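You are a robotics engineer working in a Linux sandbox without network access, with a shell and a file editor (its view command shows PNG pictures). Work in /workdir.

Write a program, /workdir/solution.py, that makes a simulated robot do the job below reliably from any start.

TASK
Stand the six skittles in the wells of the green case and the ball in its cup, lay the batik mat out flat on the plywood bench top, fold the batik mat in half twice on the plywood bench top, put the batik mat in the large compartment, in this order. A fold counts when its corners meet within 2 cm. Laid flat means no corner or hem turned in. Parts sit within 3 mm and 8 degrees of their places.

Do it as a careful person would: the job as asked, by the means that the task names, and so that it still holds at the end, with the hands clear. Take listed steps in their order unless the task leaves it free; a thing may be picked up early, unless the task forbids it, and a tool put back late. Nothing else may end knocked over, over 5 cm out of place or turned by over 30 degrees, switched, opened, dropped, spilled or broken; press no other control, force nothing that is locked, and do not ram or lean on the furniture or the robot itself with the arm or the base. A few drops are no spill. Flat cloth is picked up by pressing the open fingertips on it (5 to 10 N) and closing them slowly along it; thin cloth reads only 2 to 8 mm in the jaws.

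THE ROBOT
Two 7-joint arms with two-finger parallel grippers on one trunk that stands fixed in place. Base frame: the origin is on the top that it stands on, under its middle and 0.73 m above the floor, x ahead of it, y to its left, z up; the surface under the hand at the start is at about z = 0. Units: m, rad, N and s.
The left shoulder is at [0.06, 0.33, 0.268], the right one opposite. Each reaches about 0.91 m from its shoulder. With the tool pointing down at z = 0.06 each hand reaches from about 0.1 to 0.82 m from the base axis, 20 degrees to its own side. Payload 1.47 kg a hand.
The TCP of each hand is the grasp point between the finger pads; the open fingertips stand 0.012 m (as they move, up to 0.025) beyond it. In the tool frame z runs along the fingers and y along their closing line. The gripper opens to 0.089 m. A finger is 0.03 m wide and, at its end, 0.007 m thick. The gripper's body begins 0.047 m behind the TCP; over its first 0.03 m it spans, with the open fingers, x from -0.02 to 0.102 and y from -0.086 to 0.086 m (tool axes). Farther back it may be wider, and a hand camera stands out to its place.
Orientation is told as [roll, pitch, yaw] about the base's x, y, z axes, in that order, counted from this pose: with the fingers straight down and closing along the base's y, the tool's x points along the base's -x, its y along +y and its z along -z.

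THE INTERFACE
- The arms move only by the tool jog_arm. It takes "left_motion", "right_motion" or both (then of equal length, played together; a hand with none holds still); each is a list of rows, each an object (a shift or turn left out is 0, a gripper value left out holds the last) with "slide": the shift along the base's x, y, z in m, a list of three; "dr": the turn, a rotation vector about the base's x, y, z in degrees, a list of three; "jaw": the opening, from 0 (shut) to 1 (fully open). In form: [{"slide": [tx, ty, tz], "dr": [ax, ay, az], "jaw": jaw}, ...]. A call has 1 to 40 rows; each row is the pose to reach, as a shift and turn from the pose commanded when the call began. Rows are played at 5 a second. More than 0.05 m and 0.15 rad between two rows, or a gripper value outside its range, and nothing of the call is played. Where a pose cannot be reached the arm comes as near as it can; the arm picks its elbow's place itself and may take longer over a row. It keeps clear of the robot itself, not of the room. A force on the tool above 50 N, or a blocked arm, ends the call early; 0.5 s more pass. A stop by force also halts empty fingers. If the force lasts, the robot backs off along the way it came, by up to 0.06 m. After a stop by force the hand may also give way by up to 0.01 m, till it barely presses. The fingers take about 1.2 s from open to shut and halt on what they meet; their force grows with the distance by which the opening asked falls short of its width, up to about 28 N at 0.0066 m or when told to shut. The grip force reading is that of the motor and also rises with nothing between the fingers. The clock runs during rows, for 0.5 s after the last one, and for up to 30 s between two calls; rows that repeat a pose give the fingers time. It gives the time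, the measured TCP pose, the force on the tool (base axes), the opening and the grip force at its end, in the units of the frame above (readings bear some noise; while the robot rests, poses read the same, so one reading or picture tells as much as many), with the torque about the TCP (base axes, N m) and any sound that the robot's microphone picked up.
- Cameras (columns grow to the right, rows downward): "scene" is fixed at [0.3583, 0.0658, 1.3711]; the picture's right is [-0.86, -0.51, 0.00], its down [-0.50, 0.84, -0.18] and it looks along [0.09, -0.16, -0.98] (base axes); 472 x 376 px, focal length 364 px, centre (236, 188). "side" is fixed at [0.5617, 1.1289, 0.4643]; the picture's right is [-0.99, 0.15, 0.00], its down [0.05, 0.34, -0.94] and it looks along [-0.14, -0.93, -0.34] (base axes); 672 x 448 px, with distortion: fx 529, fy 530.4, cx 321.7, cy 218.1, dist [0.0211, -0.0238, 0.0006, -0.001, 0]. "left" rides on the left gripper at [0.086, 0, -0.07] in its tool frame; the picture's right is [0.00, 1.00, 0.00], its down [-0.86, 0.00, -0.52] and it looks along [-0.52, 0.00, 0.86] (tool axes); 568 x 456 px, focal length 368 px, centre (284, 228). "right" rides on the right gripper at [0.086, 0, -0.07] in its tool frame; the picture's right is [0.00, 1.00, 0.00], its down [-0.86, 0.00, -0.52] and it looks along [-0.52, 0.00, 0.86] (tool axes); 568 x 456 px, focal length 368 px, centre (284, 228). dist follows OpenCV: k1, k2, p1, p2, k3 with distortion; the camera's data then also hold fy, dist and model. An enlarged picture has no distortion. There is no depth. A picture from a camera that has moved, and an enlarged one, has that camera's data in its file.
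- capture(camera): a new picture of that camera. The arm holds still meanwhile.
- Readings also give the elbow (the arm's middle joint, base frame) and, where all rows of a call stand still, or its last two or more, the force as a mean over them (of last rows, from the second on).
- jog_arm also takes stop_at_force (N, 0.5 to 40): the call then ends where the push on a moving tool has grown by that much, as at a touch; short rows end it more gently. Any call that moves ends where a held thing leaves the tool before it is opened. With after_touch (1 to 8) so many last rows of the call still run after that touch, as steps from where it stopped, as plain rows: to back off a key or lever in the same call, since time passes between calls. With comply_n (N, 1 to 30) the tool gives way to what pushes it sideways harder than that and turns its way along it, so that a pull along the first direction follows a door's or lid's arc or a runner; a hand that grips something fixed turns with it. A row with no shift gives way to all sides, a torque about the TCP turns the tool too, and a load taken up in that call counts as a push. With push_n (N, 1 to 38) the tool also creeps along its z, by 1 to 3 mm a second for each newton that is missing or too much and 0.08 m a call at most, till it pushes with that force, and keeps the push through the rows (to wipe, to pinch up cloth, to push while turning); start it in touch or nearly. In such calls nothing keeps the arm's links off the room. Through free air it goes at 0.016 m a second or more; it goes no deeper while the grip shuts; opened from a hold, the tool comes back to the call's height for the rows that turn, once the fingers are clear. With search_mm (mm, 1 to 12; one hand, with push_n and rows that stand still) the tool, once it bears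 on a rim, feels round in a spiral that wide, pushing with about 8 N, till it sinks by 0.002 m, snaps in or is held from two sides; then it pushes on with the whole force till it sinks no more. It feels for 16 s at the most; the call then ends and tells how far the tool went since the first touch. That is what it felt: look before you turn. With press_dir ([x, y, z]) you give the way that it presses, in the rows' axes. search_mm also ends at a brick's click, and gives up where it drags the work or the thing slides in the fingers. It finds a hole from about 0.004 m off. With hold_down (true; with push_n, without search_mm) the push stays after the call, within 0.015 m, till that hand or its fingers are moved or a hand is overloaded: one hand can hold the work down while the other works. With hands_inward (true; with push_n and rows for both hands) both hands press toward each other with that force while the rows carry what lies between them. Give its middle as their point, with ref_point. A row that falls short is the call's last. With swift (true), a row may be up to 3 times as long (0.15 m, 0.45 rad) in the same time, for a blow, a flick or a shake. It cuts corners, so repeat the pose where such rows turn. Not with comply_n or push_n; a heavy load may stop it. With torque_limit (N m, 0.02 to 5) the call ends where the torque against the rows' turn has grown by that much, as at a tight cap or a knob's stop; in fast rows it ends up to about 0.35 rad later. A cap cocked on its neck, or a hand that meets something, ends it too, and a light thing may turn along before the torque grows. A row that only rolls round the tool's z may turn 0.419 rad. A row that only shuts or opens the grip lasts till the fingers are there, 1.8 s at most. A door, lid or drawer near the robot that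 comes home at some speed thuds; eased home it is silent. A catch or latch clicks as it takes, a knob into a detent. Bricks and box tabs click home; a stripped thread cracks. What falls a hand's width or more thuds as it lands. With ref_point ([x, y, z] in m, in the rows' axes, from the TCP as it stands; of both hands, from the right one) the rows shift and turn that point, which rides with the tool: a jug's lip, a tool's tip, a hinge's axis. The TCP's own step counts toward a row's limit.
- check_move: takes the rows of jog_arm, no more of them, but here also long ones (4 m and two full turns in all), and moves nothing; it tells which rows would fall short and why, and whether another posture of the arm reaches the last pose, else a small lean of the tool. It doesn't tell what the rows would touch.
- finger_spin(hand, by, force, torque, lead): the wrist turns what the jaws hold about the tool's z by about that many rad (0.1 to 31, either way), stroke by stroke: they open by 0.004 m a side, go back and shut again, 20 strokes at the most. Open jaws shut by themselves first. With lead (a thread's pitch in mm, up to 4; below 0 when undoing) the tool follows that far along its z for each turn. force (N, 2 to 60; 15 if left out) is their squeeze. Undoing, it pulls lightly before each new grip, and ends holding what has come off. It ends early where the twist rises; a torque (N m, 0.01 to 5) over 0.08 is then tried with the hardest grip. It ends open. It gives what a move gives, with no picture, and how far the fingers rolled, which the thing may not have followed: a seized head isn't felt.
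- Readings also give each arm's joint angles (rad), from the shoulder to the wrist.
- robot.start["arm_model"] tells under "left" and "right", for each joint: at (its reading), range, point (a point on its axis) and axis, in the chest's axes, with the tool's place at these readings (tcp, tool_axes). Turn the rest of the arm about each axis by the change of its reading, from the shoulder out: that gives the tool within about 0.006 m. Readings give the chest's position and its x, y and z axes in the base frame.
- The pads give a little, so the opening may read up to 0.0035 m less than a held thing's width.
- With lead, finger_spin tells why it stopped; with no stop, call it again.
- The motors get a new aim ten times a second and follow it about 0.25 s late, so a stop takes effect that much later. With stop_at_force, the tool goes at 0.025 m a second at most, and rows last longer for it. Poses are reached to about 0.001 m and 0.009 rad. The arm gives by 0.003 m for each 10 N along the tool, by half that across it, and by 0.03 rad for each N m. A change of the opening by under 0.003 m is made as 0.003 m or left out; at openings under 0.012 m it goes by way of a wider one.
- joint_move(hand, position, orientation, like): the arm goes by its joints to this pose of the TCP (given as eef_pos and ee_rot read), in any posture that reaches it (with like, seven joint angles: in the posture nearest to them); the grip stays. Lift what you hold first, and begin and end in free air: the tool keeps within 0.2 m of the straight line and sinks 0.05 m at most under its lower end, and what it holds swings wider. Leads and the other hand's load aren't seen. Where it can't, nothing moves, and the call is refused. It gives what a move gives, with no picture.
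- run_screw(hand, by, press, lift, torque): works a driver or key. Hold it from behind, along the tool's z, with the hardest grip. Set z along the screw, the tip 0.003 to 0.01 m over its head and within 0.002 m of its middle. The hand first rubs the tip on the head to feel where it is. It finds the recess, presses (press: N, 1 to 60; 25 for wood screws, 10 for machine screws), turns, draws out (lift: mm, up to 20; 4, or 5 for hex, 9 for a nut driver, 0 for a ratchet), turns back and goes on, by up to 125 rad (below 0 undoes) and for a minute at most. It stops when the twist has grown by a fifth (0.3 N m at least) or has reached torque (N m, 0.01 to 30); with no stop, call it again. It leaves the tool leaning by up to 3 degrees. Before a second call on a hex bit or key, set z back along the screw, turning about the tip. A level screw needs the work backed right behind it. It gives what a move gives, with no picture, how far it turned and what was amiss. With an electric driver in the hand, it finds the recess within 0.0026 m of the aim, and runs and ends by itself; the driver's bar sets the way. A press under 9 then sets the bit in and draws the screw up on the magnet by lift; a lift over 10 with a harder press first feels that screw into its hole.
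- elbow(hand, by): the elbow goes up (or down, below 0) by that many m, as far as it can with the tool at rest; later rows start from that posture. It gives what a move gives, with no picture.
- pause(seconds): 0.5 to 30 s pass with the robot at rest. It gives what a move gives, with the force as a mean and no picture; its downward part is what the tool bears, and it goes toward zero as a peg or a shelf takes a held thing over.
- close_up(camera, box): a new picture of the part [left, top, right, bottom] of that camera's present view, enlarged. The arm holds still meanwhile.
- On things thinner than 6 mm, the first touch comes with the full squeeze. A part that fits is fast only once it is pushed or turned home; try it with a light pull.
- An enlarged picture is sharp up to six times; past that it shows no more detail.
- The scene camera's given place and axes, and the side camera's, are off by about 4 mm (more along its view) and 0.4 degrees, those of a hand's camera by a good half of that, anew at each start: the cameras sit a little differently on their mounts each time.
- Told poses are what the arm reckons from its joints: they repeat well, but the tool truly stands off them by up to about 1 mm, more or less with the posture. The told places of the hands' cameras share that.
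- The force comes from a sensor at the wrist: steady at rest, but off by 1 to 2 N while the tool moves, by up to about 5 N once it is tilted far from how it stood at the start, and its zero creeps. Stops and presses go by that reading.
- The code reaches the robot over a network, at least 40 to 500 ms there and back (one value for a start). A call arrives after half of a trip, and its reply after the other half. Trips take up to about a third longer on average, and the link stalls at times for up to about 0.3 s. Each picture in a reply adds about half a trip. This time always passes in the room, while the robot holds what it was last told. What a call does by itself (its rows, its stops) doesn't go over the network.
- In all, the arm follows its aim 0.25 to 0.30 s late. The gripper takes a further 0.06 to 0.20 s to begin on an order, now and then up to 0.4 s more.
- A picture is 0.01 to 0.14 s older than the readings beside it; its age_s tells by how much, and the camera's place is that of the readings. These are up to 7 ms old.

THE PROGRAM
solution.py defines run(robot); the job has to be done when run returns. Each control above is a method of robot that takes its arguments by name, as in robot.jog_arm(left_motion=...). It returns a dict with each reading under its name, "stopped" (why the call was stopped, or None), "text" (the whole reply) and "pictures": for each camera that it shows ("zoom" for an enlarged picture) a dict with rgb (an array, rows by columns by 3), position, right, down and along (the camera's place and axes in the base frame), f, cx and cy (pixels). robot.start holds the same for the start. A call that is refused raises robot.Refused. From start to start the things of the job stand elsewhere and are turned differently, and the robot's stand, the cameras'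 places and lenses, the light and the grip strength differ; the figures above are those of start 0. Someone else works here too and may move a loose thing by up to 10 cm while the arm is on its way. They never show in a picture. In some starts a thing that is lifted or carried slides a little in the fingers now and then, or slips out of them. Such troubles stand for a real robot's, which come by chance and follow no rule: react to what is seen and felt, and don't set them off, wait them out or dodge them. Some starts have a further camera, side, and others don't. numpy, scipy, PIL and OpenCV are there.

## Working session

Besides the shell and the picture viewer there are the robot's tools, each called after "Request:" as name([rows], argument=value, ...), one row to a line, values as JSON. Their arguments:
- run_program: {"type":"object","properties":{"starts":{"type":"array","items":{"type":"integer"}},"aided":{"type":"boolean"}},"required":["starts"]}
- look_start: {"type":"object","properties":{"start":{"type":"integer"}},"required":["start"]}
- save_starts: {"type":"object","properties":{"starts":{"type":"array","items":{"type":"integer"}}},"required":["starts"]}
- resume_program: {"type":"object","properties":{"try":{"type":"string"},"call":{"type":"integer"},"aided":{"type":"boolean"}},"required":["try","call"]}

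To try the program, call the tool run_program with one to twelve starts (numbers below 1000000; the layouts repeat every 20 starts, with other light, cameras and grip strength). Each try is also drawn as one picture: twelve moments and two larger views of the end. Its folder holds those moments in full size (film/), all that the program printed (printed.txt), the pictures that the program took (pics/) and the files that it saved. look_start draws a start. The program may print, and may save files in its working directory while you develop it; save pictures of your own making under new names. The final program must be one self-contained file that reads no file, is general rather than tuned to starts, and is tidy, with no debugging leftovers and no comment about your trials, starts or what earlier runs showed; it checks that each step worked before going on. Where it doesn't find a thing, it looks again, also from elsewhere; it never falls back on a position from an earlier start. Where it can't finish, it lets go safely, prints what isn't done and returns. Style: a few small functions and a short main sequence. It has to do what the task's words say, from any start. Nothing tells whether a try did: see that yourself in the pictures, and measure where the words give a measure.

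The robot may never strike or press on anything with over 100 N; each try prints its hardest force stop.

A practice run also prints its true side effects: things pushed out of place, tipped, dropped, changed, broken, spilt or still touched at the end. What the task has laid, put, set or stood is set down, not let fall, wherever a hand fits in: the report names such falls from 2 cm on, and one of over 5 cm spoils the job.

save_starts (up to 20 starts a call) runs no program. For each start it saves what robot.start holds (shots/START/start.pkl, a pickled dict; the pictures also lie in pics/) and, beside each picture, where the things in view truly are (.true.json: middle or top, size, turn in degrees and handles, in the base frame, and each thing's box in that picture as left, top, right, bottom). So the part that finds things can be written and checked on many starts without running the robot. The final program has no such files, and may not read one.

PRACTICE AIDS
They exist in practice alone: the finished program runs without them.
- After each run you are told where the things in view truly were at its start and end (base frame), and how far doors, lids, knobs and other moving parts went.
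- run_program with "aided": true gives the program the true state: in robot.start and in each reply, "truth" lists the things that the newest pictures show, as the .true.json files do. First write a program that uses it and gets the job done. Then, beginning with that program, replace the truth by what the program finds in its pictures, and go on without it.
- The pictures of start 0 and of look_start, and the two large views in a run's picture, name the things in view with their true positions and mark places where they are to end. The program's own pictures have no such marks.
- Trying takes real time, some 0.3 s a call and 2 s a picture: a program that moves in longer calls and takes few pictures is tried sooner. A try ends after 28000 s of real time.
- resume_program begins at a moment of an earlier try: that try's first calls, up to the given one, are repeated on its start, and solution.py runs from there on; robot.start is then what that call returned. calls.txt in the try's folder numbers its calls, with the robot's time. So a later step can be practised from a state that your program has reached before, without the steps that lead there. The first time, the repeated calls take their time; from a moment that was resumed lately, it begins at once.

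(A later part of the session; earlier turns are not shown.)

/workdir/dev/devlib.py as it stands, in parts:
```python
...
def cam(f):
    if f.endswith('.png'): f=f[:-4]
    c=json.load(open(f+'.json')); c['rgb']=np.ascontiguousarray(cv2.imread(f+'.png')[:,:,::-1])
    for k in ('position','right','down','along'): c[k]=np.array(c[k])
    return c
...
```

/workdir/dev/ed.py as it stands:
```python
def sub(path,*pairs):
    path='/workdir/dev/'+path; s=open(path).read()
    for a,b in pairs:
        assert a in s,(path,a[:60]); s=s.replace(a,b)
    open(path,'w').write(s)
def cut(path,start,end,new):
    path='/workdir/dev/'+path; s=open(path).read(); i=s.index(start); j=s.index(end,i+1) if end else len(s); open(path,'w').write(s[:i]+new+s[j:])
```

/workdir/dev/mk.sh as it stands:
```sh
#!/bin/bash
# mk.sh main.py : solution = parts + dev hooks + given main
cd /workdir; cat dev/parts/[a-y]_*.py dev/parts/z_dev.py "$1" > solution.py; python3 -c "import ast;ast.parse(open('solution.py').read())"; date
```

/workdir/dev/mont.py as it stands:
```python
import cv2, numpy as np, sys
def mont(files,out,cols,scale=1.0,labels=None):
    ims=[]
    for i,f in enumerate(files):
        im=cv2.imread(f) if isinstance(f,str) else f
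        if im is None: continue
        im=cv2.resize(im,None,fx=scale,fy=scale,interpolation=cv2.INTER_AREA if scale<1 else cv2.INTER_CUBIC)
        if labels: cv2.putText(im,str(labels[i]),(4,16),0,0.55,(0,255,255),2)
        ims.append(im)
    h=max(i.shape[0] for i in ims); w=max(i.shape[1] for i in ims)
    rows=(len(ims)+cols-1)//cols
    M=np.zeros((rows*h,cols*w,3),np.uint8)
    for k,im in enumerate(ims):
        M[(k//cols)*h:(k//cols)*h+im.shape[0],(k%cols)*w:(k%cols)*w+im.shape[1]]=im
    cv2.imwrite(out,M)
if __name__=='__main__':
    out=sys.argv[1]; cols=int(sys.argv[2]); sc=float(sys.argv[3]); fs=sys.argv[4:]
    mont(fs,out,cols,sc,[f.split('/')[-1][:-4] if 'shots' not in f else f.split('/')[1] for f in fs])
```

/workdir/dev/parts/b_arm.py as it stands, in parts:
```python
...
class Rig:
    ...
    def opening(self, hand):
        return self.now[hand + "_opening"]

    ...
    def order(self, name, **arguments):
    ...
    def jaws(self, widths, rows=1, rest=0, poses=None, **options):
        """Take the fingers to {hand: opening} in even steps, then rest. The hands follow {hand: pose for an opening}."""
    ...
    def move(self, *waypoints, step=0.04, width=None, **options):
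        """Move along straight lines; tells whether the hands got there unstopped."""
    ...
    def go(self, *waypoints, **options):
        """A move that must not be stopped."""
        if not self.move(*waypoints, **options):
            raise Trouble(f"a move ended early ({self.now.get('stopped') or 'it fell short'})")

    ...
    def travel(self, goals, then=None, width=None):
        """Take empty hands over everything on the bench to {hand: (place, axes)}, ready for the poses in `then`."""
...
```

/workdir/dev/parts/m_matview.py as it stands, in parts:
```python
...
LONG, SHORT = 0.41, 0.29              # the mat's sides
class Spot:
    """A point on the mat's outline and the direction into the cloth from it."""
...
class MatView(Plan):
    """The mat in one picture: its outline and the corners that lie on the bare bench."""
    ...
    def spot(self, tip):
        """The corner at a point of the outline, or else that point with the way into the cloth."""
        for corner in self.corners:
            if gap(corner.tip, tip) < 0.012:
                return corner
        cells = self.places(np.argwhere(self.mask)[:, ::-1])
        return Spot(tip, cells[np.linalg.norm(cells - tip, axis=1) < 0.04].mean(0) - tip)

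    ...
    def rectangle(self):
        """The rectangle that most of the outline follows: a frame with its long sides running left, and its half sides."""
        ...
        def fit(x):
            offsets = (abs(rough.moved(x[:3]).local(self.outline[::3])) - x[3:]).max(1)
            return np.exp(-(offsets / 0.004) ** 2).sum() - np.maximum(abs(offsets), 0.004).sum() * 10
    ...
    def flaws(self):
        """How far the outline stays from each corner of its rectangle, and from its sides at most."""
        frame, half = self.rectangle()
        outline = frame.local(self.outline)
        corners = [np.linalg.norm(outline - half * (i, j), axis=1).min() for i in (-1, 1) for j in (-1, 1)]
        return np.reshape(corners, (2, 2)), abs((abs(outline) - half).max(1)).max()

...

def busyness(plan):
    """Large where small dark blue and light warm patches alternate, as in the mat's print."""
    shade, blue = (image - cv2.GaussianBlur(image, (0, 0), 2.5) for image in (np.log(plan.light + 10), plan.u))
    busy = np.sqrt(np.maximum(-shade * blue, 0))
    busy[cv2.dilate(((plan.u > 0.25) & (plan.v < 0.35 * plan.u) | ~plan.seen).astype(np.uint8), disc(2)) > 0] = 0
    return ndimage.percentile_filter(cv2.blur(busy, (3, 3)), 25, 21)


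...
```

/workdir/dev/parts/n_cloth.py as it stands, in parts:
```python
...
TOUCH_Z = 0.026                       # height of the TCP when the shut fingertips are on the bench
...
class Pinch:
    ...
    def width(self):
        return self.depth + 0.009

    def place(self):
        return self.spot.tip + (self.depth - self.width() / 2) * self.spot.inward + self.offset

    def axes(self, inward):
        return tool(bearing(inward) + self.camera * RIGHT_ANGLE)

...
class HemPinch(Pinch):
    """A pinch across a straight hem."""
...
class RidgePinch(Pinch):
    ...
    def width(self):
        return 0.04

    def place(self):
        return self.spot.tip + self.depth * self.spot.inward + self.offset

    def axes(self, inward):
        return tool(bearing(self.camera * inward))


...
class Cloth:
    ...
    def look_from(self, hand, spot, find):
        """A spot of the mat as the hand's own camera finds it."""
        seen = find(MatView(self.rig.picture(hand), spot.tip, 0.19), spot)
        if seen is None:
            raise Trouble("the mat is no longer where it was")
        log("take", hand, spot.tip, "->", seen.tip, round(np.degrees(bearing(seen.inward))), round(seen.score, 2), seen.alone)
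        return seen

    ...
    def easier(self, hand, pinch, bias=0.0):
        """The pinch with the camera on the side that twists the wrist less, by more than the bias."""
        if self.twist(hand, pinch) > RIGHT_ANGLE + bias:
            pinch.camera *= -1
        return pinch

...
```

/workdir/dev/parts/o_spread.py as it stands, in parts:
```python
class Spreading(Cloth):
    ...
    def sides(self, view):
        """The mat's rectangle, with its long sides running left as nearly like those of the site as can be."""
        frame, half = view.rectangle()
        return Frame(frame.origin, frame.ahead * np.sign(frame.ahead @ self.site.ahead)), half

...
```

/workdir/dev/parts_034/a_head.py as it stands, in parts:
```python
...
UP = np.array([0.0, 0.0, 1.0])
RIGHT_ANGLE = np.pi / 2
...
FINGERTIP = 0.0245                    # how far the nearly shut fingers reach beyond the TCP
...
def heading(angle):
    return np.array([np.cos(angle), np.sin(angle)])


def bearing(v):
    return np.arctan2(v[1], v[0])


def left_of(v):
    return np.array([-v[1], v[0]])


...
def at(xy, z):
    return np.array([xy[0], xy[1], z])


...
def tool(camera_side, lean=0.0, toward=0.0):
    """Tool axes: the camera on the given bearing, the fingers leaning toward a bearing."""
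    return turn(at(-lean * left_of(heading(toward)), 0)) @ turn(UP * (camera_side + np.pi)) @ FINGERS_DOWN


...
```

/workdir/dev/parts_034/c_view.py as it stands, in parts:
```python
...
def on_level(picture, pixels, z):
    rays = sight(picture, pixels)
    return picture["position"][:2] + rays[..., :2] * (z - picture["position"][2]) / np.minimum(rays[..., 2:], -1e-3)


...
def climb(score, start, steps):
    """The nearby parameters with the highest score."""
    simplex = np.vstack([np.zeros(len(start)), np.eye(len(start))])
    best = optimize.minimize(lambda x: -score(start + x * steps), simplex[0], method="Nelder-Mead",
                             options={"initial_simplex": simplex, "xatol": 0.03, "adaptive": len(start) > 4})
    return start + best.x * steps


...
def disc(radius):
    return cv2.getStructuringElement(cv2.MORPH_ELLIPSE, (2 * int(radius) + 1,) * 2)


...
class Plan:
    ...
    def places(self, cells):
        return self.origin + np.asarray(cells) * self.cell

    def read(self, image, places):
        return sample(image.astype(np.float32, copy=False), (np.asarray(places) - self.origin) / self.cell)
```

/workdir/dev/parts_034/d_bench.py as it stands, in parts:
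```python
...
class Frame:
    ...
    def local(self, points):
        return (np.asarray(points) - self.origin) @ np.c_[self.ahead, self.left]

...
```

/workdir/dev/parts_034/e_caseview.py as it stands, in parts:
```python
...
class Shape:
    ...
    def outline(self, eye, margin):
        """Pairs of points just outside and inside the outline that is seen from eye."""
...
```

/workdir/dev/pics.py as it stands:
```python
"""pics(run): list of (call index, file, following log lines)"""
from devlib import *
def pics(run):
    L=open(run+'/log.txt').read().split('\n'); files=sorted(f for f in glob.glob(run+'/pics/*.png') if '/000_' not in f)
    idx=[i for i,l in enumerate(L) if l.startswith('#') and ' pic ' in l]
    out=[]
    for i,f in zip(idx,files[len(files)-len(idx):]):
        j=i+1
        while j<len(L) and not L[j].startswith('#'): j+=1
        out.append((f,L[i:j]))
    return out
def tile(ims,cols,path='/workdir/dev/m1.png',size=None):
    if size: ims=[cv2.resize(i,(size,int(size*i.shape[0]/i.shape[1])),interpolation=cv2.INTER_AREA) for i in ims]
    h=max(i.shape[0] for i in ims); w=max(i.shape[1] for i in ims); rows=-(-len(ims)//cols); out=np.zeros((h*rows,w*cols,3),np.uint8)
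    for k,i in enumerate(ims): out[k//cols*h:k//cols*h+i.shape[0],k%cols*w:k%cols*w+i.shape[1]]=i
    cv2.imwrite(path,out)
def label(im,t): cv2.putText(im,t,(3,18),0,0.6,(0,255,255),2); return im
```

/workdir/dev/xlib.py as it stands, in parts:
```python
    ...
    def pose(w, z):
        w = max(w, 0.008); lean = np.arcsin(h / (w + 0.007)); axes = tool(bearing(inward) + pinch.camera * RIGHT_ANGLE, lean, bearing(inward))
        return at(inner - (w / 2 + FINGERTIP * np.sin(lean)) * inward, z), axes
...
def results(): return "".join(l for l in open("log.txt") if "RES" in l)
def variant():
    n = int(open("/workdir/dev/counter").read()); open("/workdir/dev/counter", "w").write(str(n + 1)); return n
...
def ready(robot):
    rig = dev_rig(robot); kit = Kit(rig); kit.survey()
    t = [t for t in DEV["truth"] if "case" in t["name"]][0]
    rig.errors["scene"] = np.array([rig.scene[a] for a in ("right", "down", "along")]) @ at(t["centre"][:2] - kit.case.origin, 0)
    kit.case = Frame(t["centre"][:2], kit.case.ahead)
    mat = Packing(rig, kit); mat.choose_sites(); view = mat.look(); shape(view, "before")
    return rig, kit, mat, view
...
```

View /workdir/dev/m1.png

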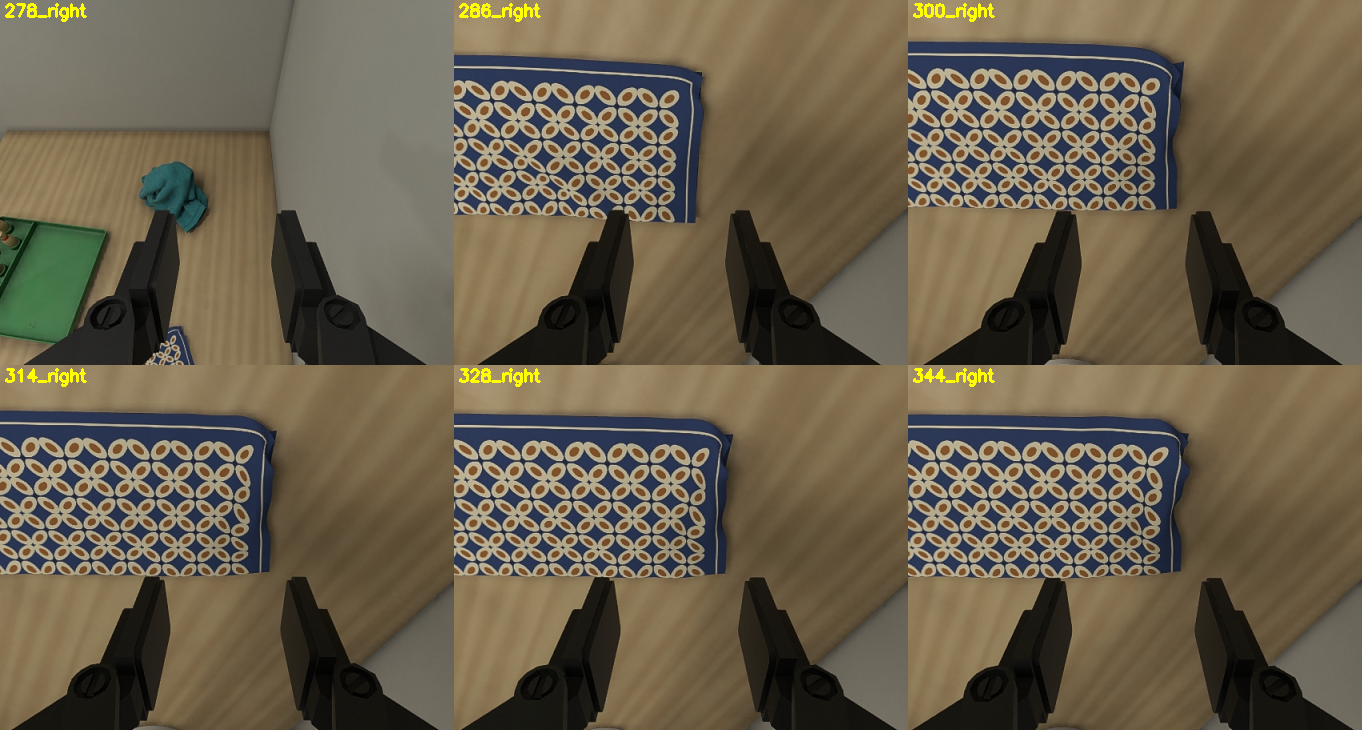

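```bash
cd /workdir; cat > dev/main_x28.py <<'E'
exec(open("/workdir/dev/xlib.py").read())
def trial(mat, spot, depth, cap, force, h, step):
    rig, hand = mat.rig, "right"
    pinch = mat.easier(hand, HemPinch(spot, 1, depth))
    rig.travel({hand: pinch.pose(0.17)}, {hand: [pinch.pose(z) for z in (0.1, 0.02, 0.1, 0.17)]}, 0.04)
    pinch.spot = mat.look_from(hand, spot, pinch.find); inward = pinch.spot.inward
    def closing(w):
        w = max(w, 0.008); lean = min(np.arcsin(h / (w + 0.007)), np.radians(cap))
        return at(pinch.spot.tip + (depth - w / 2 - FINGERTIP * np.sin(lean)) * inward, TOUCH_Z), tool(bearing(inward) + pinch.camera * RIGHT_ANGLE, lean, bearing(inward))
    w = pinch.width()
    rig.go({hand: pinch.pose(0.058)}, width=w)
    p, ax = closing(w); rig.move({hand: (p + 0.004 * UP, ax)}, stop_at_force=10)
    rig.jaws({hand: w}, rest=5, push_n=force)
    for _ in range(5):
        if rig.jaws({hand: 0.0}, int(1 + rig.opening(hand) / step), 2, {hand: closing}, push_n=force): break
    o1 = rig.opening(hand); place = rig.place(hand)
    rig.move({hand: (at(place, 0.047), pinch.axes(inward))}, {hand: (at(place[:2] + 0.01 * inward, 0.085), None)}, step=0.02)
    print("RES", (depth, cap, force, h, step), "o %.1f %.1f" % (1000 * o1, 1000 * rig.opening(hand)))
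    rig.order("close_up", camera=hand, box=[124, 130, 444, 386])
    rig.move({hand: (at(place[:2] - 0.008 * inward, 0.04), None)}, step=0.02); rig.jaws({hand: 0.05}, rows=3)
def work(robot):
    rig, kit, mat, view = ready(robot)
    frame, (short, long) = mat.sides(view)
    V = eval(open("/workdir/dev/variants").read())[variant()]
    for b, v in zip((-0.15, 0.15, -0.09, 0.09, -0.03, 0.03), V):
        trial(mat, Spot(frame(short, b), -frame.ahead), *v)
    return results()
E
cat > dev/variants <<'E'
[[(0.036, 90, 7, 0.0022, 0.005), (0.036, 3, 7, 0.0022, 0.005), (0.036, 3, 15, 0.0022, 0.005), (0.036, 0, 15, 0.0022, 0.005), (0.05, 3, 7, 0.0022, 0.005), (0.036, 90, 15, 0.0022, 0.005)],
 [(0.036, 3, 15, 0.0022, 0.005), (0.036, 0, 15, 0.0022, 0.005), (0.05, 3, 7, 0.0022, 0.005), (0.036, 90, 15, 0.0022, 0.005), (0.036, 90, 7, 0.0022, 0.005), (0.036, 3, 7, 0.0022, 0.005)]]
E
echo 0 > dev/counter; dev/mk.sh dev/main_x28.py
```

```text
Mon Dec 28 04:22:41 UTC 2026
```

Request:
resume_program(try="027_start30", call=235, aided=true)

```text
start 30: the program ran to its end; ended at 551 s after 79 calls; force stops 0; side effects: none; picture: runs/067_start30/film.png
truly, at the start (base frame, m): green game case middle [0.667, 0.127, 0.012], turned 172.0 degrees; red ball middle [0.556, 0.092, 0.02], turned 172.0 degrees; wooden skittle middle [0.755, 0.11, 0.041], turned 172.0 degrees; wooden skittle middle [0.687, 0.114, 0.041], turned 172.0 degrees; wooden skittle middle [0.621, 0.128, 0.041], turned 172.0 degrees; wooden skittle middle [0.738, 0.021, 0.041], turned 172.0 degrees; wooden skittle middle [0.672, 0.036, 0.041], turned 172.0 degrees; wooden skittle middle [0.604, 0.04, 0.041], turned 172.0 degrees; batik mat middle [0.438, 0.165, 0.021], its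 own corners [[0.494, 0.091, 0.001], [0.332, 0.145, 0.001], [0.384, 0.111, 0.019], [0.538, 0.197, 0.001]], 22% lying open; plywood bench top top [0.546, -0.058, 0.0], turned -180.0 degrees; large compartment top [0.66, 0.079, 0.004], turned 172.0 degrees
truly, at the end (base frame, m): green game case middle [0.667, 0.127, 0.012], turned 172.0 degrees; red ball middle [0.577, 0.258, 0.024], turned -177.0 degrees; wooden skittle middle [0.787, 0.234, 0.041], turned 172.0 degrees; wooden skittle middle [0.748, 0.197, 0.041], turned 172.0 degrees; wooden skittle middle [0.678, 0.206, 0.041], turned 172.0 degrees; wooden skittle middle [0.609, 0.216, 0.041], turned 172.0 degrees; wooden skittle middle [0.649, 0.253, 0.041], turned 172.0 degrees; wooden skittle middle [0.718, 0.243, 0.041], turned 172.0 degrees; batik mat middle [0.434, -0.093, 0.004], its own corners [[0.582, -0.238, 0.001], [0.411, 0.103, 0.004], [0.433, 0.106, 0.001], [0.583, -0.219, 0.006]], 47% lying open; plywood bench top top [0.546, -0.058, 0.0], turned -180.0 degrees; large compartment top [0.66, 0.079, 0.004], turned 172.0 degrees
RES (0.036, 90, 7, 0.0022, 0.005) o 6.5 2.9
RES (0.036, 3, 7, 0.0022, 0.005) o 6.5 3.2
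RES (0.036, 3, 15, 0.0022, 0.005) o 3.2 3.2
RES (0.036, 0, 15, 0.0022, 0.005) o 6.5 2.3
RES (0.05, 3, 7, 0.0022, 0.005) o 10.4 8.8
RES (0.036, 90, 15, 0.0022, 0.005) o 10.1 9.5
```

```bash
cd /workdir; R=$(ls -d runs/* | tail -1); python3 dev/mont.py dev/m1.png 3 0.9 $(ls $R/pics/*zoom.png | tail -6)
```

```text
(no output)
```

View /workdir/dev/m1.png

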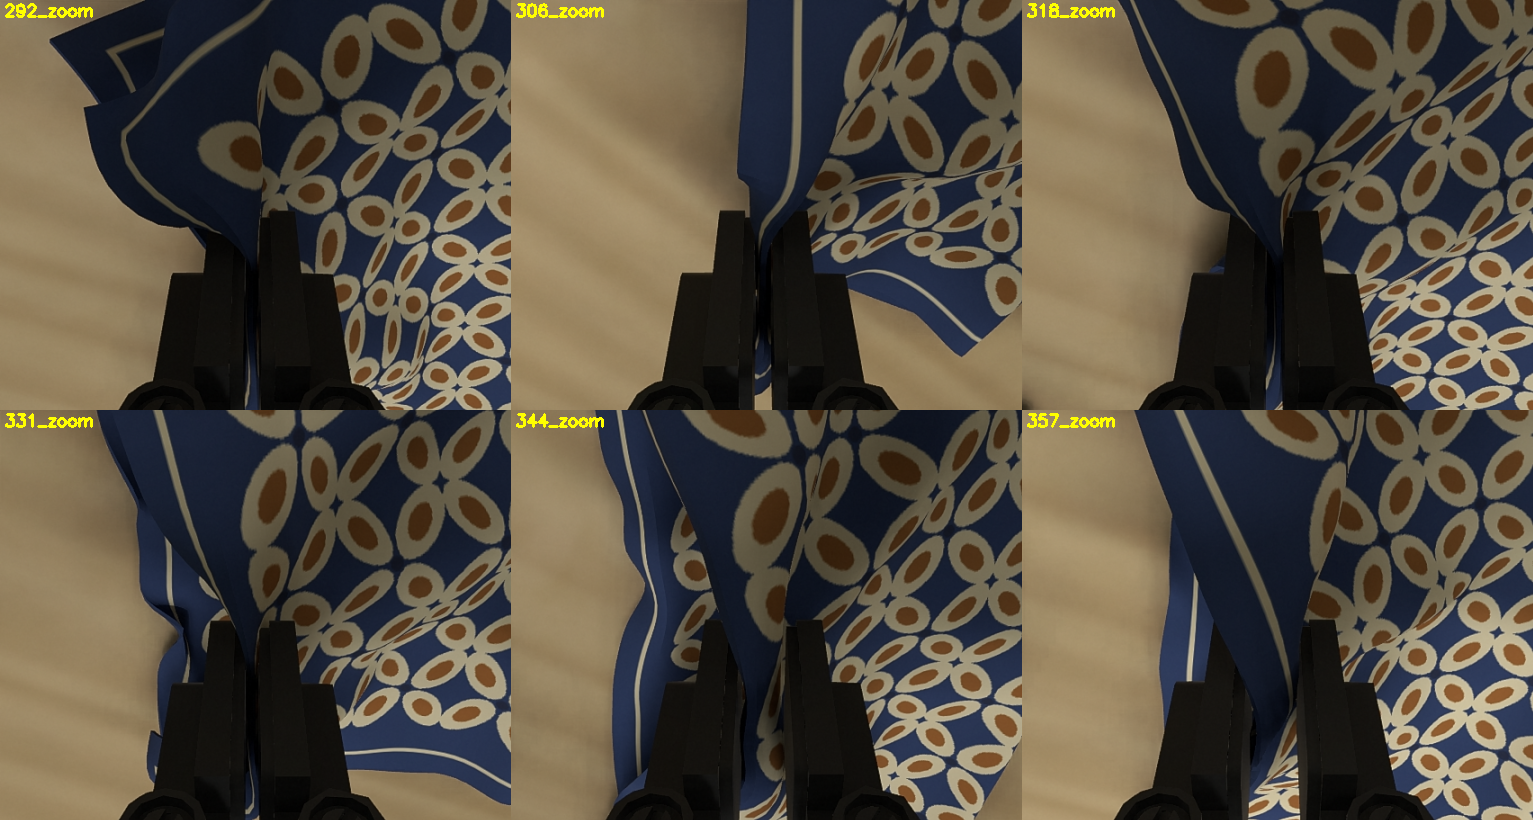

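```bash
cd /workdir/dev; cat > t20.py <<'E'
from pics import *
def log(*a): pass
# flat views from run 034
out=[]
for s in (33,36,37,40,41):
    for f,L in pics(f'/workdir/runs/034_start{s}'):
        t=[l for l in L if 'step0 sides' in l]
        if t:
            pic=cam(f); c=on_level(pic,(236,188),0); v=MatView(pic,c); fr,half=v.rectangle()
            if v.area<0.97*LONG*SHORT: continue
            dots=(v.u<-0.15)&(cv2.erode(v.mask,disc(8))>0); lab,n=ndimage.label(dots)
            P=np.array([fr.local(v.places(np.array(p)[::-1])) for p in ndimage.center_of_mass(dots,lab,range(1,n+1))])
            def clusters(x):
                x=np.sort(x); g=np.split(x,np.flatnonzero(np.diff(x)>0.005)+1); return np.array([np.median(k) for k in g if len(k)>5])
            print(s,half*1000,n,np.percentile(v.u[v.mask>0],[2,10,30,50,70,90]),'\n',(clusters(P[:,0])*1000).round(1),'\n',(clusters(P[:,1])*1000).round(1))
            break
E
python3 t20.py
```

```text
33 [145.2979 205.1676] 352 [-0.4185 -0.0515  0.2462  0.3362  0.6154  0.9857] 
 [-121.2 -104.5  -89.   -72.4  -56.9  -40.   -24.5   -7.7    7.5   24.3   39.9   56.7   72.2   88.8  104.1  120.7] 
 [-177.6 -160.  -143.7 -126.2 -110.   -92.5  -76.2  -58.6  -42.2  -24.7   -8.5    9.2   25.3   42.7   59.    76.5   92.8  110.4  126.6  144.2  160.5  178. ]
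36 [145.8774 206.1808] 352 [-0.5568 -0.1221  0.2782  0.401   0.7133  1.0316] 
 [-121.4 -104.4  -88.8  -72.   -56.7  -39.9  -24.4   -7.6    7.9   24.8   40.3   57.2   72.5   89.2  104.6  121.1] 
 [-178.1 -160.7 -144.3 -126.8 -110.4  -92.7  -76.3  -58.7  -42.5  -24.8   -8.4    9.2   25.4   43.    59.1   76.6   92.7  110.4  126.5  144.4  160.8  178.5]
37 [145.213  205.0771] 352 [-0.4915 -0.0985  0.2472  0.3722  0.7042  1.0124] 
 [-119.5 -102.7  -87.7  -71.4  -56.1  -39.4  -24.2   -7.8    7.4   24.1   39.3   55.8   71.2   87.6  103.1  119.6] 
 [-177.1 -159.  -142.9 -125.2 -108.9  -91.1  -74.7  -57.3  -40.9  -22.9   -6.7   10.9   27.3   44.7   60.8   78.1   93.6  110.5  126.1  143.3  159.4  176.6]
40 [143.6426 204.9245] 352 [-0.4912 -0.0478  0.3271  0.4626  0.7301  0.9921] 
 [-118.  -102.   -87.   -70.9  -55.4  -39.1  -23.7   -7.3    7.9   24.5   39.7   56.2   71.5   87.9  102.4  118.1] 
 [-176.7 -159.  -143.2 -125.7 -109.2  -91.2  -74.7  -57.1  -40.7  -23.3   -6.9   10.8   26.9   44.4   60.4   78.    93.8  111.2  127.2  144.   159.9  177.6]
41 [144.9298 203.9552] 352 [-0.4762 -0.0676  0.2755  0.4177  0.7049  0.9719] 
 [-119.6 -103.3  -88.2  -71.7  -56.3  -39.8  -24.7   -8.     7.2   24.    39.    55.8   71.2   87.6  102.7  119. ] 
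 [-176.8 -159.  -142.6 -125.  -108.6  -90.8  -74.4  -56.7  -40.3  -22.6   -6.5   11.    27.2   44.5   60.2   77.1   92.6  109.5  125.4  142.9  158.8  176.4]
```

```bash
cd /workdir/dev; grep -n "class Frame" -A22 parts/*.py | cut -d- -f3- | head -30; python3 - <<'E'
exec(open('/workdir/dev/ed.py').read())
sub('parts/m_matview.py',('''def busyness(plan):''','''class Quarter:
    """The top layer of the twice folded mat, found by its print, and how it lies on the layers below.

    Its points are told from its loose corner: along the side toward the crease, and across the end."""

    DOTS = np.array([[(0.0275 + 0.0169 * i, 0.0245 + 0.0161 * j) for j in range(7)] for i in range(7)])
    BORDER = np.array([place for t in np.linspace(0.015, 0.09, 8) for place in ((t, 0.0125), (0.014, t))])

    def __init__(self, view):
        orange = cv2.GaussianBlur(np.clip((0.15 - view.u) / 0.4, 0, 1) * view.mask, (0, 0), 1.5)
        frame, (short, long) = view.rectangle()
        def score(poses, hand):
            return sum(weight * np.nan_to_num(view.read(image, self.places(poses, hand, points))).mean(-1) for weight, image, points
                       in ((1, orange, self.DOTS[:5, :5].reshape(-1, 2)), (0.5, view.blue, self.BORDER)))
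        inset, fits = np.arange(-0.008, 0.045, 0.003), []
        for i, j in itertools.product((1, -1), repeat=2):
            poses = np.array([[*frame(i * (short - a), j * (long - b)), bearing(-j * frame.left) + skew]
                              for a in inset for b in inset for skew in np.linspace(-0.16, 0.16, 7)])
            scores = score(poses, -i * j)
            fits.append((scores.max(), -i * j, poses[scores.argmax()]))
        _, hand, pose = max(fits, key=lambda fit: fit[0])
        pose = climb(lambda x: score(x[None], hand)[0], pose, np.array([0.002, 0.002, 0.03]))
        self.corner, self.along, self.across = pose[:2], heading(pose[2]), hand * left_of(heading(pose[2]))
        dots = view.read(cv2.dilate(orange, disc(4)), self.places(pose[None], hand, self.DOTS.reshape(-1, 2)))
        self.hidden = (np.nan_to_num(dots) < 0.35).sum()
        self.slip = self.measure_slip((view.outline - self.corner) @ np.c_[self.along, self.across])

    @staticmethod
    def places(poses, hand, points):
        along = heading(poses[:, 2]).T[:, None]
        return poses[:, None, :2] + points[:, :1] * along + points[:, 1:] * hand * along[..., ::-1] * (-1, 1)

    def __call__(self, along, across):
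        return self.corner + along * self.along + across * self.across

    @staticmethod
    def measure_slip(outline):
        """How far the top layer's corner lies inside those below, from what sticks out around it."""
        along, across = outline.T
        ends, sides = along[(across > -0.02) & (across < 0.04)], across[(along > 0.015) & (along < 0.06)]
        short, long = -ends.min(initial=0), 2 * (ends.max(initial=0) - LONG / 2)
        return np.array([short if short > 0.006 else min(short, -long), -sides.min(initial=0) - max(sides.max(initial=0) - SHORT / 2, 0)])


def busyness(plan):'''))
E
cat > t21.py <<'E'
from pics import *
import re
def log(*a): pass
ims=[]
for run in sys.argv[1:]:
  for d in sorted(glob.glob(f'/workdir/runs/{run}_*')):
    seen=[]
    for f,L in pics(d):
        t=[l for l in L if 'MAT' in l and re.search(r'open 0\.2\d',l)]
        r=[l for l in L if l.startswith('RES') and '[[' in l]
        if 'zoom' not in f or not (t or r) or 'held' in ''.join(L): continue
        pic=cam(f)
        if pic['position'][2]<1: continue
        c=on_level(pic,(236,188),0); v=MatView(pic,c)
        if v.outline is None or not v.whole or v.area>0.04: continue
        q=Quarter(v); s=''
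        if t:
            C=np.array(eval(re.search(r'\[\[.*?\]\]',t[0]).group(0)))
            if any(abs(C-k).max()<0.0025 for k in seen): continue
            seen.append(C); C=C[np.argsort(C[:,2])]
            s=[(np.r_[(p[:2]-q.corner)@np.c_[q.along,q.across],p[2]]*1000).round().astype(int).tolist() for p in C]
        else: s=r[0][4:]
        print(d[-11:],f[-12:-9],'hidden',q.hidden,'slip',(q.slip*1000).round().astype(int),s)
        im=cv2.remap(pic['rgb'],v.pixels,None,cv2.INTER_LINEAR)[:,:,::-1].copy()
        px=lambda p:tuple(int(round(t)) for t in (p-v.origin)/v.cell)
        cv2.polylines(im,[np.array([px(p) for p in (q(0.06,0),q(0,0),q(0,0.06))])],False,(0,0,255),1)
        m=np.array(px(v.middle)); im=cv2.getRectSubPix(im,(270,270),tuple(map(float,m)))[::-1].copy(); ims.append(label(im,d[-11:-8]+' '+d[-2:]+' '+f[-12:-9]))
tile(ims,6)
E
python3 t21.py 034 061 062 063 064 065 066
```

```text
parts/d_bench.py:44:class Frame:
    """A place and a direction on the bench."""

    def __init__(self, origin, ahead):
        self.origin, self.ahead, self.left = np.asarray(origin, float), unit(ahead), left_of(unit(ahead))

    def __call__(self, ahead, left):
        return self.origin + ahead * self.ahead + left * self.left

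    def local(self, points):
        return (np.asarray(points) - self.origin) @ np.c_[self.ahead, self.left]

    def world(self, points):
        """Points in space, given as ahead, left and height."""
        return np.c_[self.origin + points[:, :2] @ [self.ahead, self.left], points[:, 2]]

    def moved(self, change):
        return Frame(self.origin + change[:2], heading(bearing(self.ahead) + change[2]))
034_start32 168 hidden 14 slip [0 0] [[169, 133, 1], [137, -39, 1], [30, 103, 1], [155, 28, 23]]
034_start33 168 hidden 27 slip [13 10] [[86, 148, 1], [0, 57, 1], [172, 7, 2], [165, 70, 7]]
034_start33 325 hidden 0 slip [ 2 20] [[-9, -13, 1], [-7, -15, 2], [-16, -18, 6], [-12, -18, 9]]
034_start33 347 hidden 0 slip [12  2] [[11, 10, 31], [8, 7, 32], [7, 11, 38], [16, 8, 39]]
034_start33 373 hidden 0 slip [19  7] [[2, 9, 31], [-1, 7, 32], [15, 5, 34], [3, 13, 35]]
034_start34 168 hidden 21 slip [ 20 -54] [[-1, 196, 1], [137, 169, 1], [-11, 25, 7], [-6, 4, 27]]
034_start34 190 hidden 7 slip [50  6] [[90, 38, 1], [243, -8, 1], [-3, 22, 8], [152, -14, 10]]
034_start35 166 hidden 21 slip [20 16] [[116, 152, 1], [-16, 104, 1], [154, -14, 2], [106, 40, 33]]
034_start35 359 hidden 0 slip [2 3] [[-9, -1, 1], [-2, 2, 8], [-4, -5, 21], [-1, 1, 24]]
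034_start35 397 hidden 0 slip [19  7] [[-17, -4, 5], [-8, 1, 14], [4, -3, 22], [-6, -3, 25]]
034_start36 168 hidden 28 slip [ 4 42] [[75, -53, 1], [183, 74, 1], [-2, 68, 1], [159, 11, 18]]
034_start36 332 hidden 0 slip [32  5] [[176, 0, 1], [173, -4, 1], [163, -8, 2], [179, 2, 15]]
034_start36 354 hidden 0 slip [21  0] [[-10, 4, 5], [-2, 1, 7], [-8, 9, 7], [7, 0, 17]]
034_start37 169 hidden 22 slip [ 45 -44] [[-73, 133, 1], [-54, 17, 14], [78, 181, 20], [48, 123, 70]]
034_start37 200 hidden 27 slip [33 39] [[117, 56, 1], [-3, -37, 5], [40, 6, 22], [164, 67, 27]]
034_start37 337 hidden 0 slip [-8  2] [[15, -7, 1], [13, -9, 2], [7, -11, 12], [2, -6, 14]]
034_start37 359 hidden 0 slip [ 21 -18] [[-13, 23, 5], [-14, 22, 7], [4, 1, 15], [-12, 21, 17]]
034_start38 351 hidden 13 slip [41  5] [[154, 155, 5], [17, 122, 6], [-42, 8, 12], [298, 226, 82]]
034_start39 167 hidden 27 slip [ 0 50] [[65, 146, 1], [180, 74, 7], [4, -10, 12], [43, 49, 40]]
034_start39 303 hidden 10 slip [15 13] [[11, -17, 1], [4, -11, 1], [7, -1, 9], [-3, -12, 17]]
034_start39 333 hidden 2 slip [36 10] [[-27, 0, 5], [-20, -5, 6], [-13, 6, 13], [-20, -2, 20]]
034_start40 168 hidden 15 slip [-26  31] [[89, 135, 1], [196, 78, 1], [-10, -10, 5], [13, 22, 13]]
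034_start40 304 hidden 0 slip [-7  1] [[-2, 10, 1], [0, 10, 3], [-5, 11, 11], [-11, 9, 15]]
034_start40 326 hidden 0 slip [18 -6] [[-25, 3, 5], [-21, 4, 7], [-9, -8, 15], [-18, 7, 16]]
034_start41 168 hidden 17 slip [  0 -30] [[215, 117, 1], [22, -32, 1], [100, 184, 3], [145, -6, 7]]
034_start41 310 hidden 6 slip [-10   0] [[206, 117, 1], [213, 118, 2], [205, 79, 5], [209, 112, 17]]
034_start41 332 hidden 6 slip [ 25 -12] [[-36, 9, 5], [-37, 6, 6], [-20, 46, 9], [-19, -6, 11]]
034_start43 169 hidden 19 slip [10 13] [[103, 152, 1], [8, 24, 1], [216, 90, 1], [37, 82, 32]]
034_start43 303 hidden 0 slip [-16   7] [[200, -3, 1], [186, -6, 9], [139, 68, 9], [207, -5, 13]]
034_start43 325 hidden 9 slip [20 14] [[196, 1, 5], [113, 78, 10], [185, 3, 14], [194, 6, 21]]
034_start45 167 hidden 20 slip [  3 -37] [[190, 143, 1], [198, 45, 1], [22, 157, 2], [91, 113, 33]]
034_start45 347 hidden 6 slip [7 5] [[193, -12, 1], [200, -18, 1], [184, -14, 6], [111, -18, 11]]
034_start45 369 hidden 9 slip [7 9] [[203, 18, 5], [208, 15, 8], [197, 18, 9], [108, 20, 12]]
061_start30 309 hidden 9 slip [11  3] [[200, 15, 2], [194, 8, 2], [208, 15, 15], [164, -3, 19]]
061_start30 326 hidden 5 slip [12  2] [[200, 18, 2], [193, 10, 3], [211, 11, 4], [190, 1, 13]]
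061_start30 347 hidden 6 slip [14  2] [[-21, 1, 6], [-12, -5, 7], [-21, -1, 13], [-5, -9, 20]]
061_start30 357 hidden 1 slip [11  7] [[-12, -5, 6], [-3, -12, 7], [-17, -4, 12], [-6, -8, 20]]
062_start30 307 hidden 0 slip [ 7 -4] raw [[0, 0, 2], [-6, -6, 2], [-15, -15, 21], [-6, -5, 17]] 21
063_start30 309 hidden 0 slip [43 -2] raw [[0, 0, 2], [-5, -6, 2], [-16, -10, 33], [-11, -5, 24]] 19
064_start30 308 hidden 0 slip [14  5] raw [[0, 0, 2], [6, 6, 1], [5, 1, 16], [16, 1, 9]] 16
066_start30 366 hidden 5 slip [ 9 10] raw [[0, 0, 2], [6, 7, 2], [-10, 10, 22], [9, 21, 18]] 23
066_start30 376 hidden 7 slip [18  8] ironed [[0, 0, 1], [7, 7, 1], [3, 9, 15], [22, 12, 7]] 25
066_start30 385 hidden 2 slip [15  4] ironed [[0, 0, 1], [7, 6, 1], [6, 4, 14], [23, 9, 8]] 25
```

View /workdir/dev/m1.png

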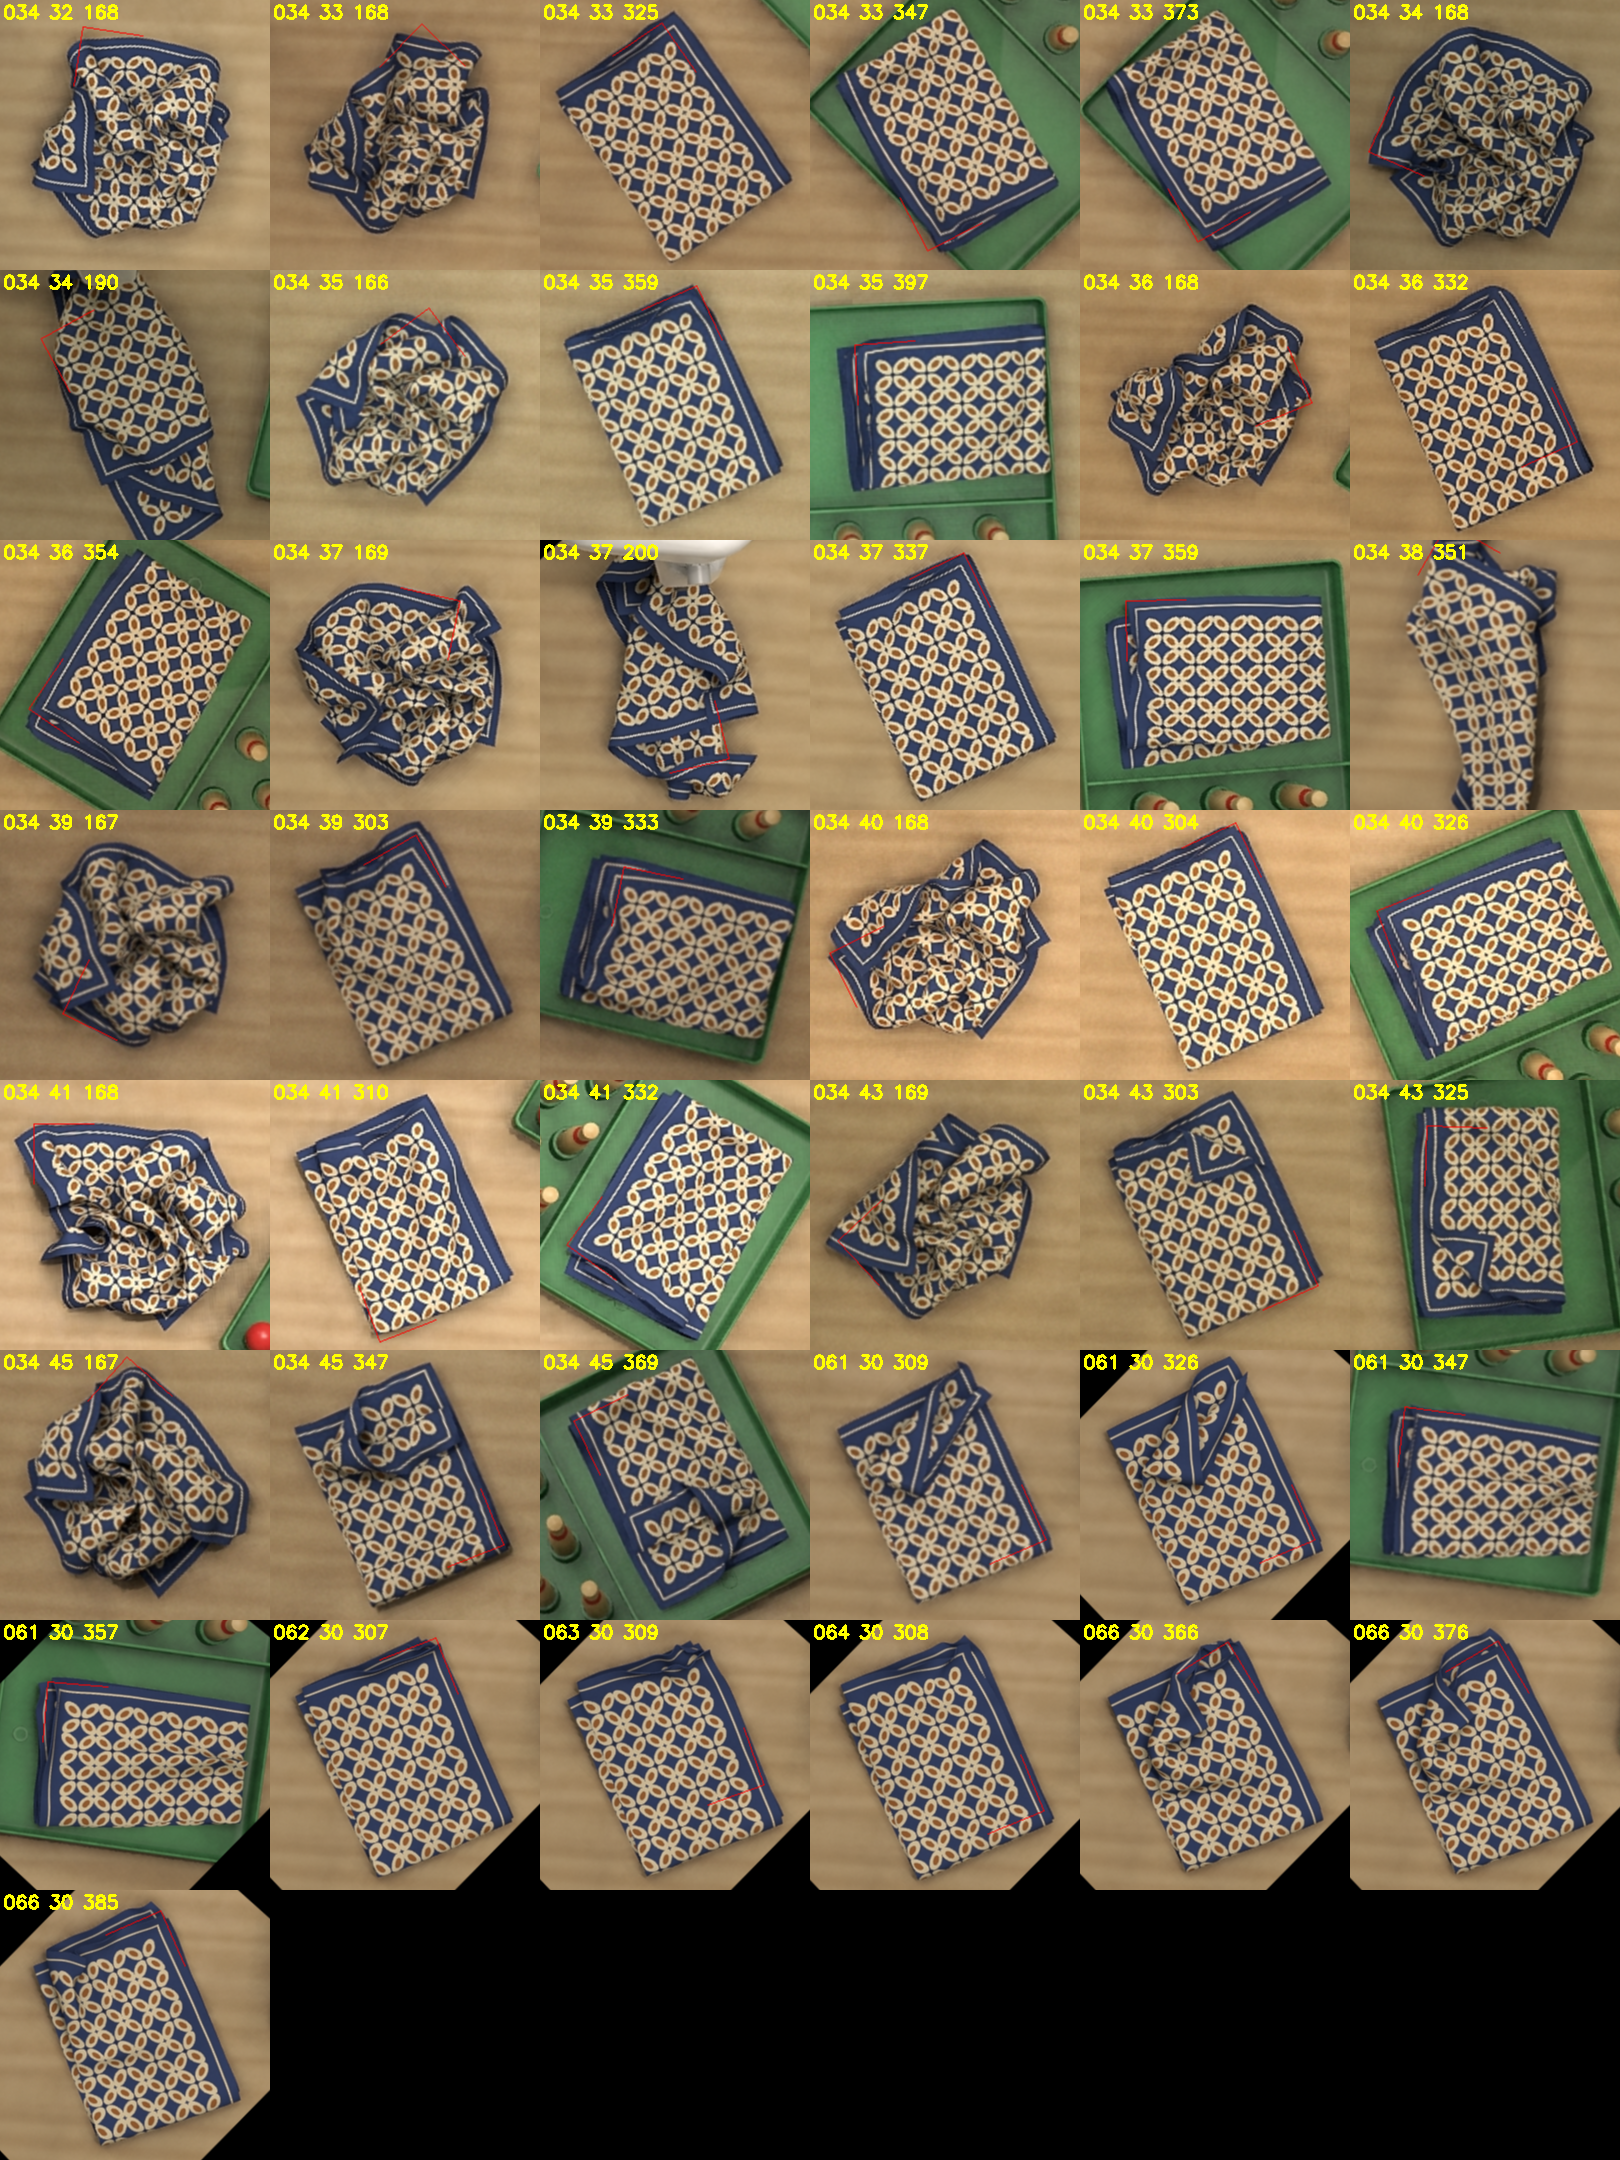

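```bash
cd /workdir/dev; python3 - <<'E'
exec(open('/workdir/dev/ed.py').read())
sub('parts/m_matview.py',("(0.5, view.blue, self.BORDER)","(2, view.blue, self.BORDER)"),
("for t in np.linspace(0.015, 0.09, 8) for place in ((t, 0.0125), (0.014, t))","for t in np.linspace(0.02, 0.1, 15) for place in ((t, 0.013), (0.015, t))"),
("inset, fits = np.arange(-0.008, 0.045, 0.003), []","inset, fits = np.arange(-0.006, 0.04, 0.003), []"),
("return sum(weight * np.nan_to_num(view.read(image,","return sum(weight * np.nan_to_num(view.read(image,"))
sub('t21.py',("v.area>0.04: continue","v.area>0.04 or v.flaws()[1]>0.03 or int(f[-12:-9])<250: continue"),("tile(ims,6)","tile(ims,7,size=220)"))
E
python3 t21.py 034 061 062 063 064 065 066
```

```text
034_start33 325 hidden 0 slip [3 3] [[-9, 3, 1], [-7, 1, 2], [-16, -2, 6], [-12, -2, 9]]
034_start33 347 hidden 0 slip [12  1] [[11, 11, 31], [8, 8, 32], [7, 12, 38], [16, 8, 39]]
034_start33 373 hidden 0 slip [19  7] [[2, 8, 31], [-1, 7, 32], [16, 5, 34], [3, 13, 35]]
034_start35 359 hidden 0 slip [2 3] [[-9, -1, 1], [-2, 3, 8], [-4, -5, 21], [-1, 1, 24]]
034_start35 397 hidden 0 slip [19  6] [[-17, -3, 5], [-8, 1, 14], [4, -3, 22], [-6, -3, 25]]
034_start36 332 hidden 0 slip [-1  8] [[-2, -4, 1], [1, -8, 1], [11, -12, 2], [-5, -2, 15]]
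034_start36 354 hidden 0 slip [21  0] [[-10, 4, 5], [-1, 1, 7], [-8, 9, 7], [8, -1, 17]]
034_start37 337 hidden 0 slip [-8  2] [[15, -8, 1], [13, -9, 2], [7, -11, 12], [2, -6, 14]]
034_start37 359 hidden 0 slip [ 21 -16] [[-13, 22, 5], [-14, 21, 7], [4, 1, 15], [-12, 20, 17]]
034_start39 303 hidden 9 slip [15 13] [[10, -17, 1], [3, -11, 1], [7, -1, 9], [-3, -12, 17]]
034_start39 333 hidden 6 slip [20 11] [[-10, -1, 5], [-3, -6, 6], [4, 5, 13], [-4, -3, 20]]
034_start40 304 hidden 0 slip [-6  1] [[-2, 10, 1], [0, 10, 3], [-5, 12, 11], [-11, 9, 15]]
034_start40 326 hidden 0 slip [18 -6] [[-25, 3, 5], [-21, 4, 7], [-9, -8, 15], [-18, 7, 16]]
034_start41 310 hidden 7 slip [4 0] [[7, 16, 1], [0, 14, 2], [3, 53, 5], [3, 20, 17]]
034_start41 332 hidden 6 slip [ 24 -12] [[-35, 8, 5], [-37, 6, 6], [-20, 45, 9], [-19, -6, 11]]
034_start43 303 hidden 6 slip [32  8] [[165, -2, 1], [152, -5, 9], [104, 68, 9], [173, -4, 13]]
034_start43 325 hidden 25 slip [-13   6] [[-3, 2, 5], [72, 87, 10], [8, 5, 14], [-2, 7, 21]]
034_start45 347 hidden 23 slip [-1 -1] [[6, -13, 1], [0, -19, 1], [15, -14, 6], [88, -17, 11]]
034_start45 369 hidden 25 slip [-24   2] [[7, 19, 5], [3, 15, 8], [13, 19, 9], [100, 34, 12]]
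061_start30 309 hidden 20 slip [6 8] [[-11, 10, 2], [-5, 3, 2], [-19, 10, 15], [27, -7, 19]]
061_start30 326 hidden 18 slip [-23   5] [[5, 10, 2], [12, 3, 3], [-6, 2, 4], [15, -6, 13]]
061_start30 347 hidden 6 slip [14  2] [[-21, 1, 6], [-12, -5, 7], [-21, -1, 13], [-5, -9, 20]]
061_start30 357 hidden 1 slip [11  7] [[-12, -5, 6], [-3, -12, 7], [-17, -4, 12], [-5, -8, 20]]
062_start30 307 hidden 0 slip [ 7 -4] raw [[0, 0, 2], [-6, -6, 2], [-15, -15, 21], [-6, -5, 17]] 21
063_start30 309 hidden 0 slip [ 5 -7] raw [[0, 0, 2], [-5, -6, 2], [-16, -10, 33], [-11, -5, 24]] 19
064_start30 308 hidden 0 slip [7 1] raw [[0, 0, 2], [6, 6, 1], [5, 1, 16], [16, 1, 9]] 16
066_start30 366 hidden 9 slip [9 8] raw [[0, 0, 2], [6, 7, 2], [-10, 10, 22], [9, 21, 18]] 23
066_start30 376 hidden 7 slip [18  8] ironed [[0, 0, 1], [7, 7, 1], [3, 9, 15], [22, 12, 7]] 25
066_start30 385 hidden 3 slip [15  4] ironed [[0, 0, 1], [7, 6, 1], [6, 4, 14], [23, 9, 8]] 25
```

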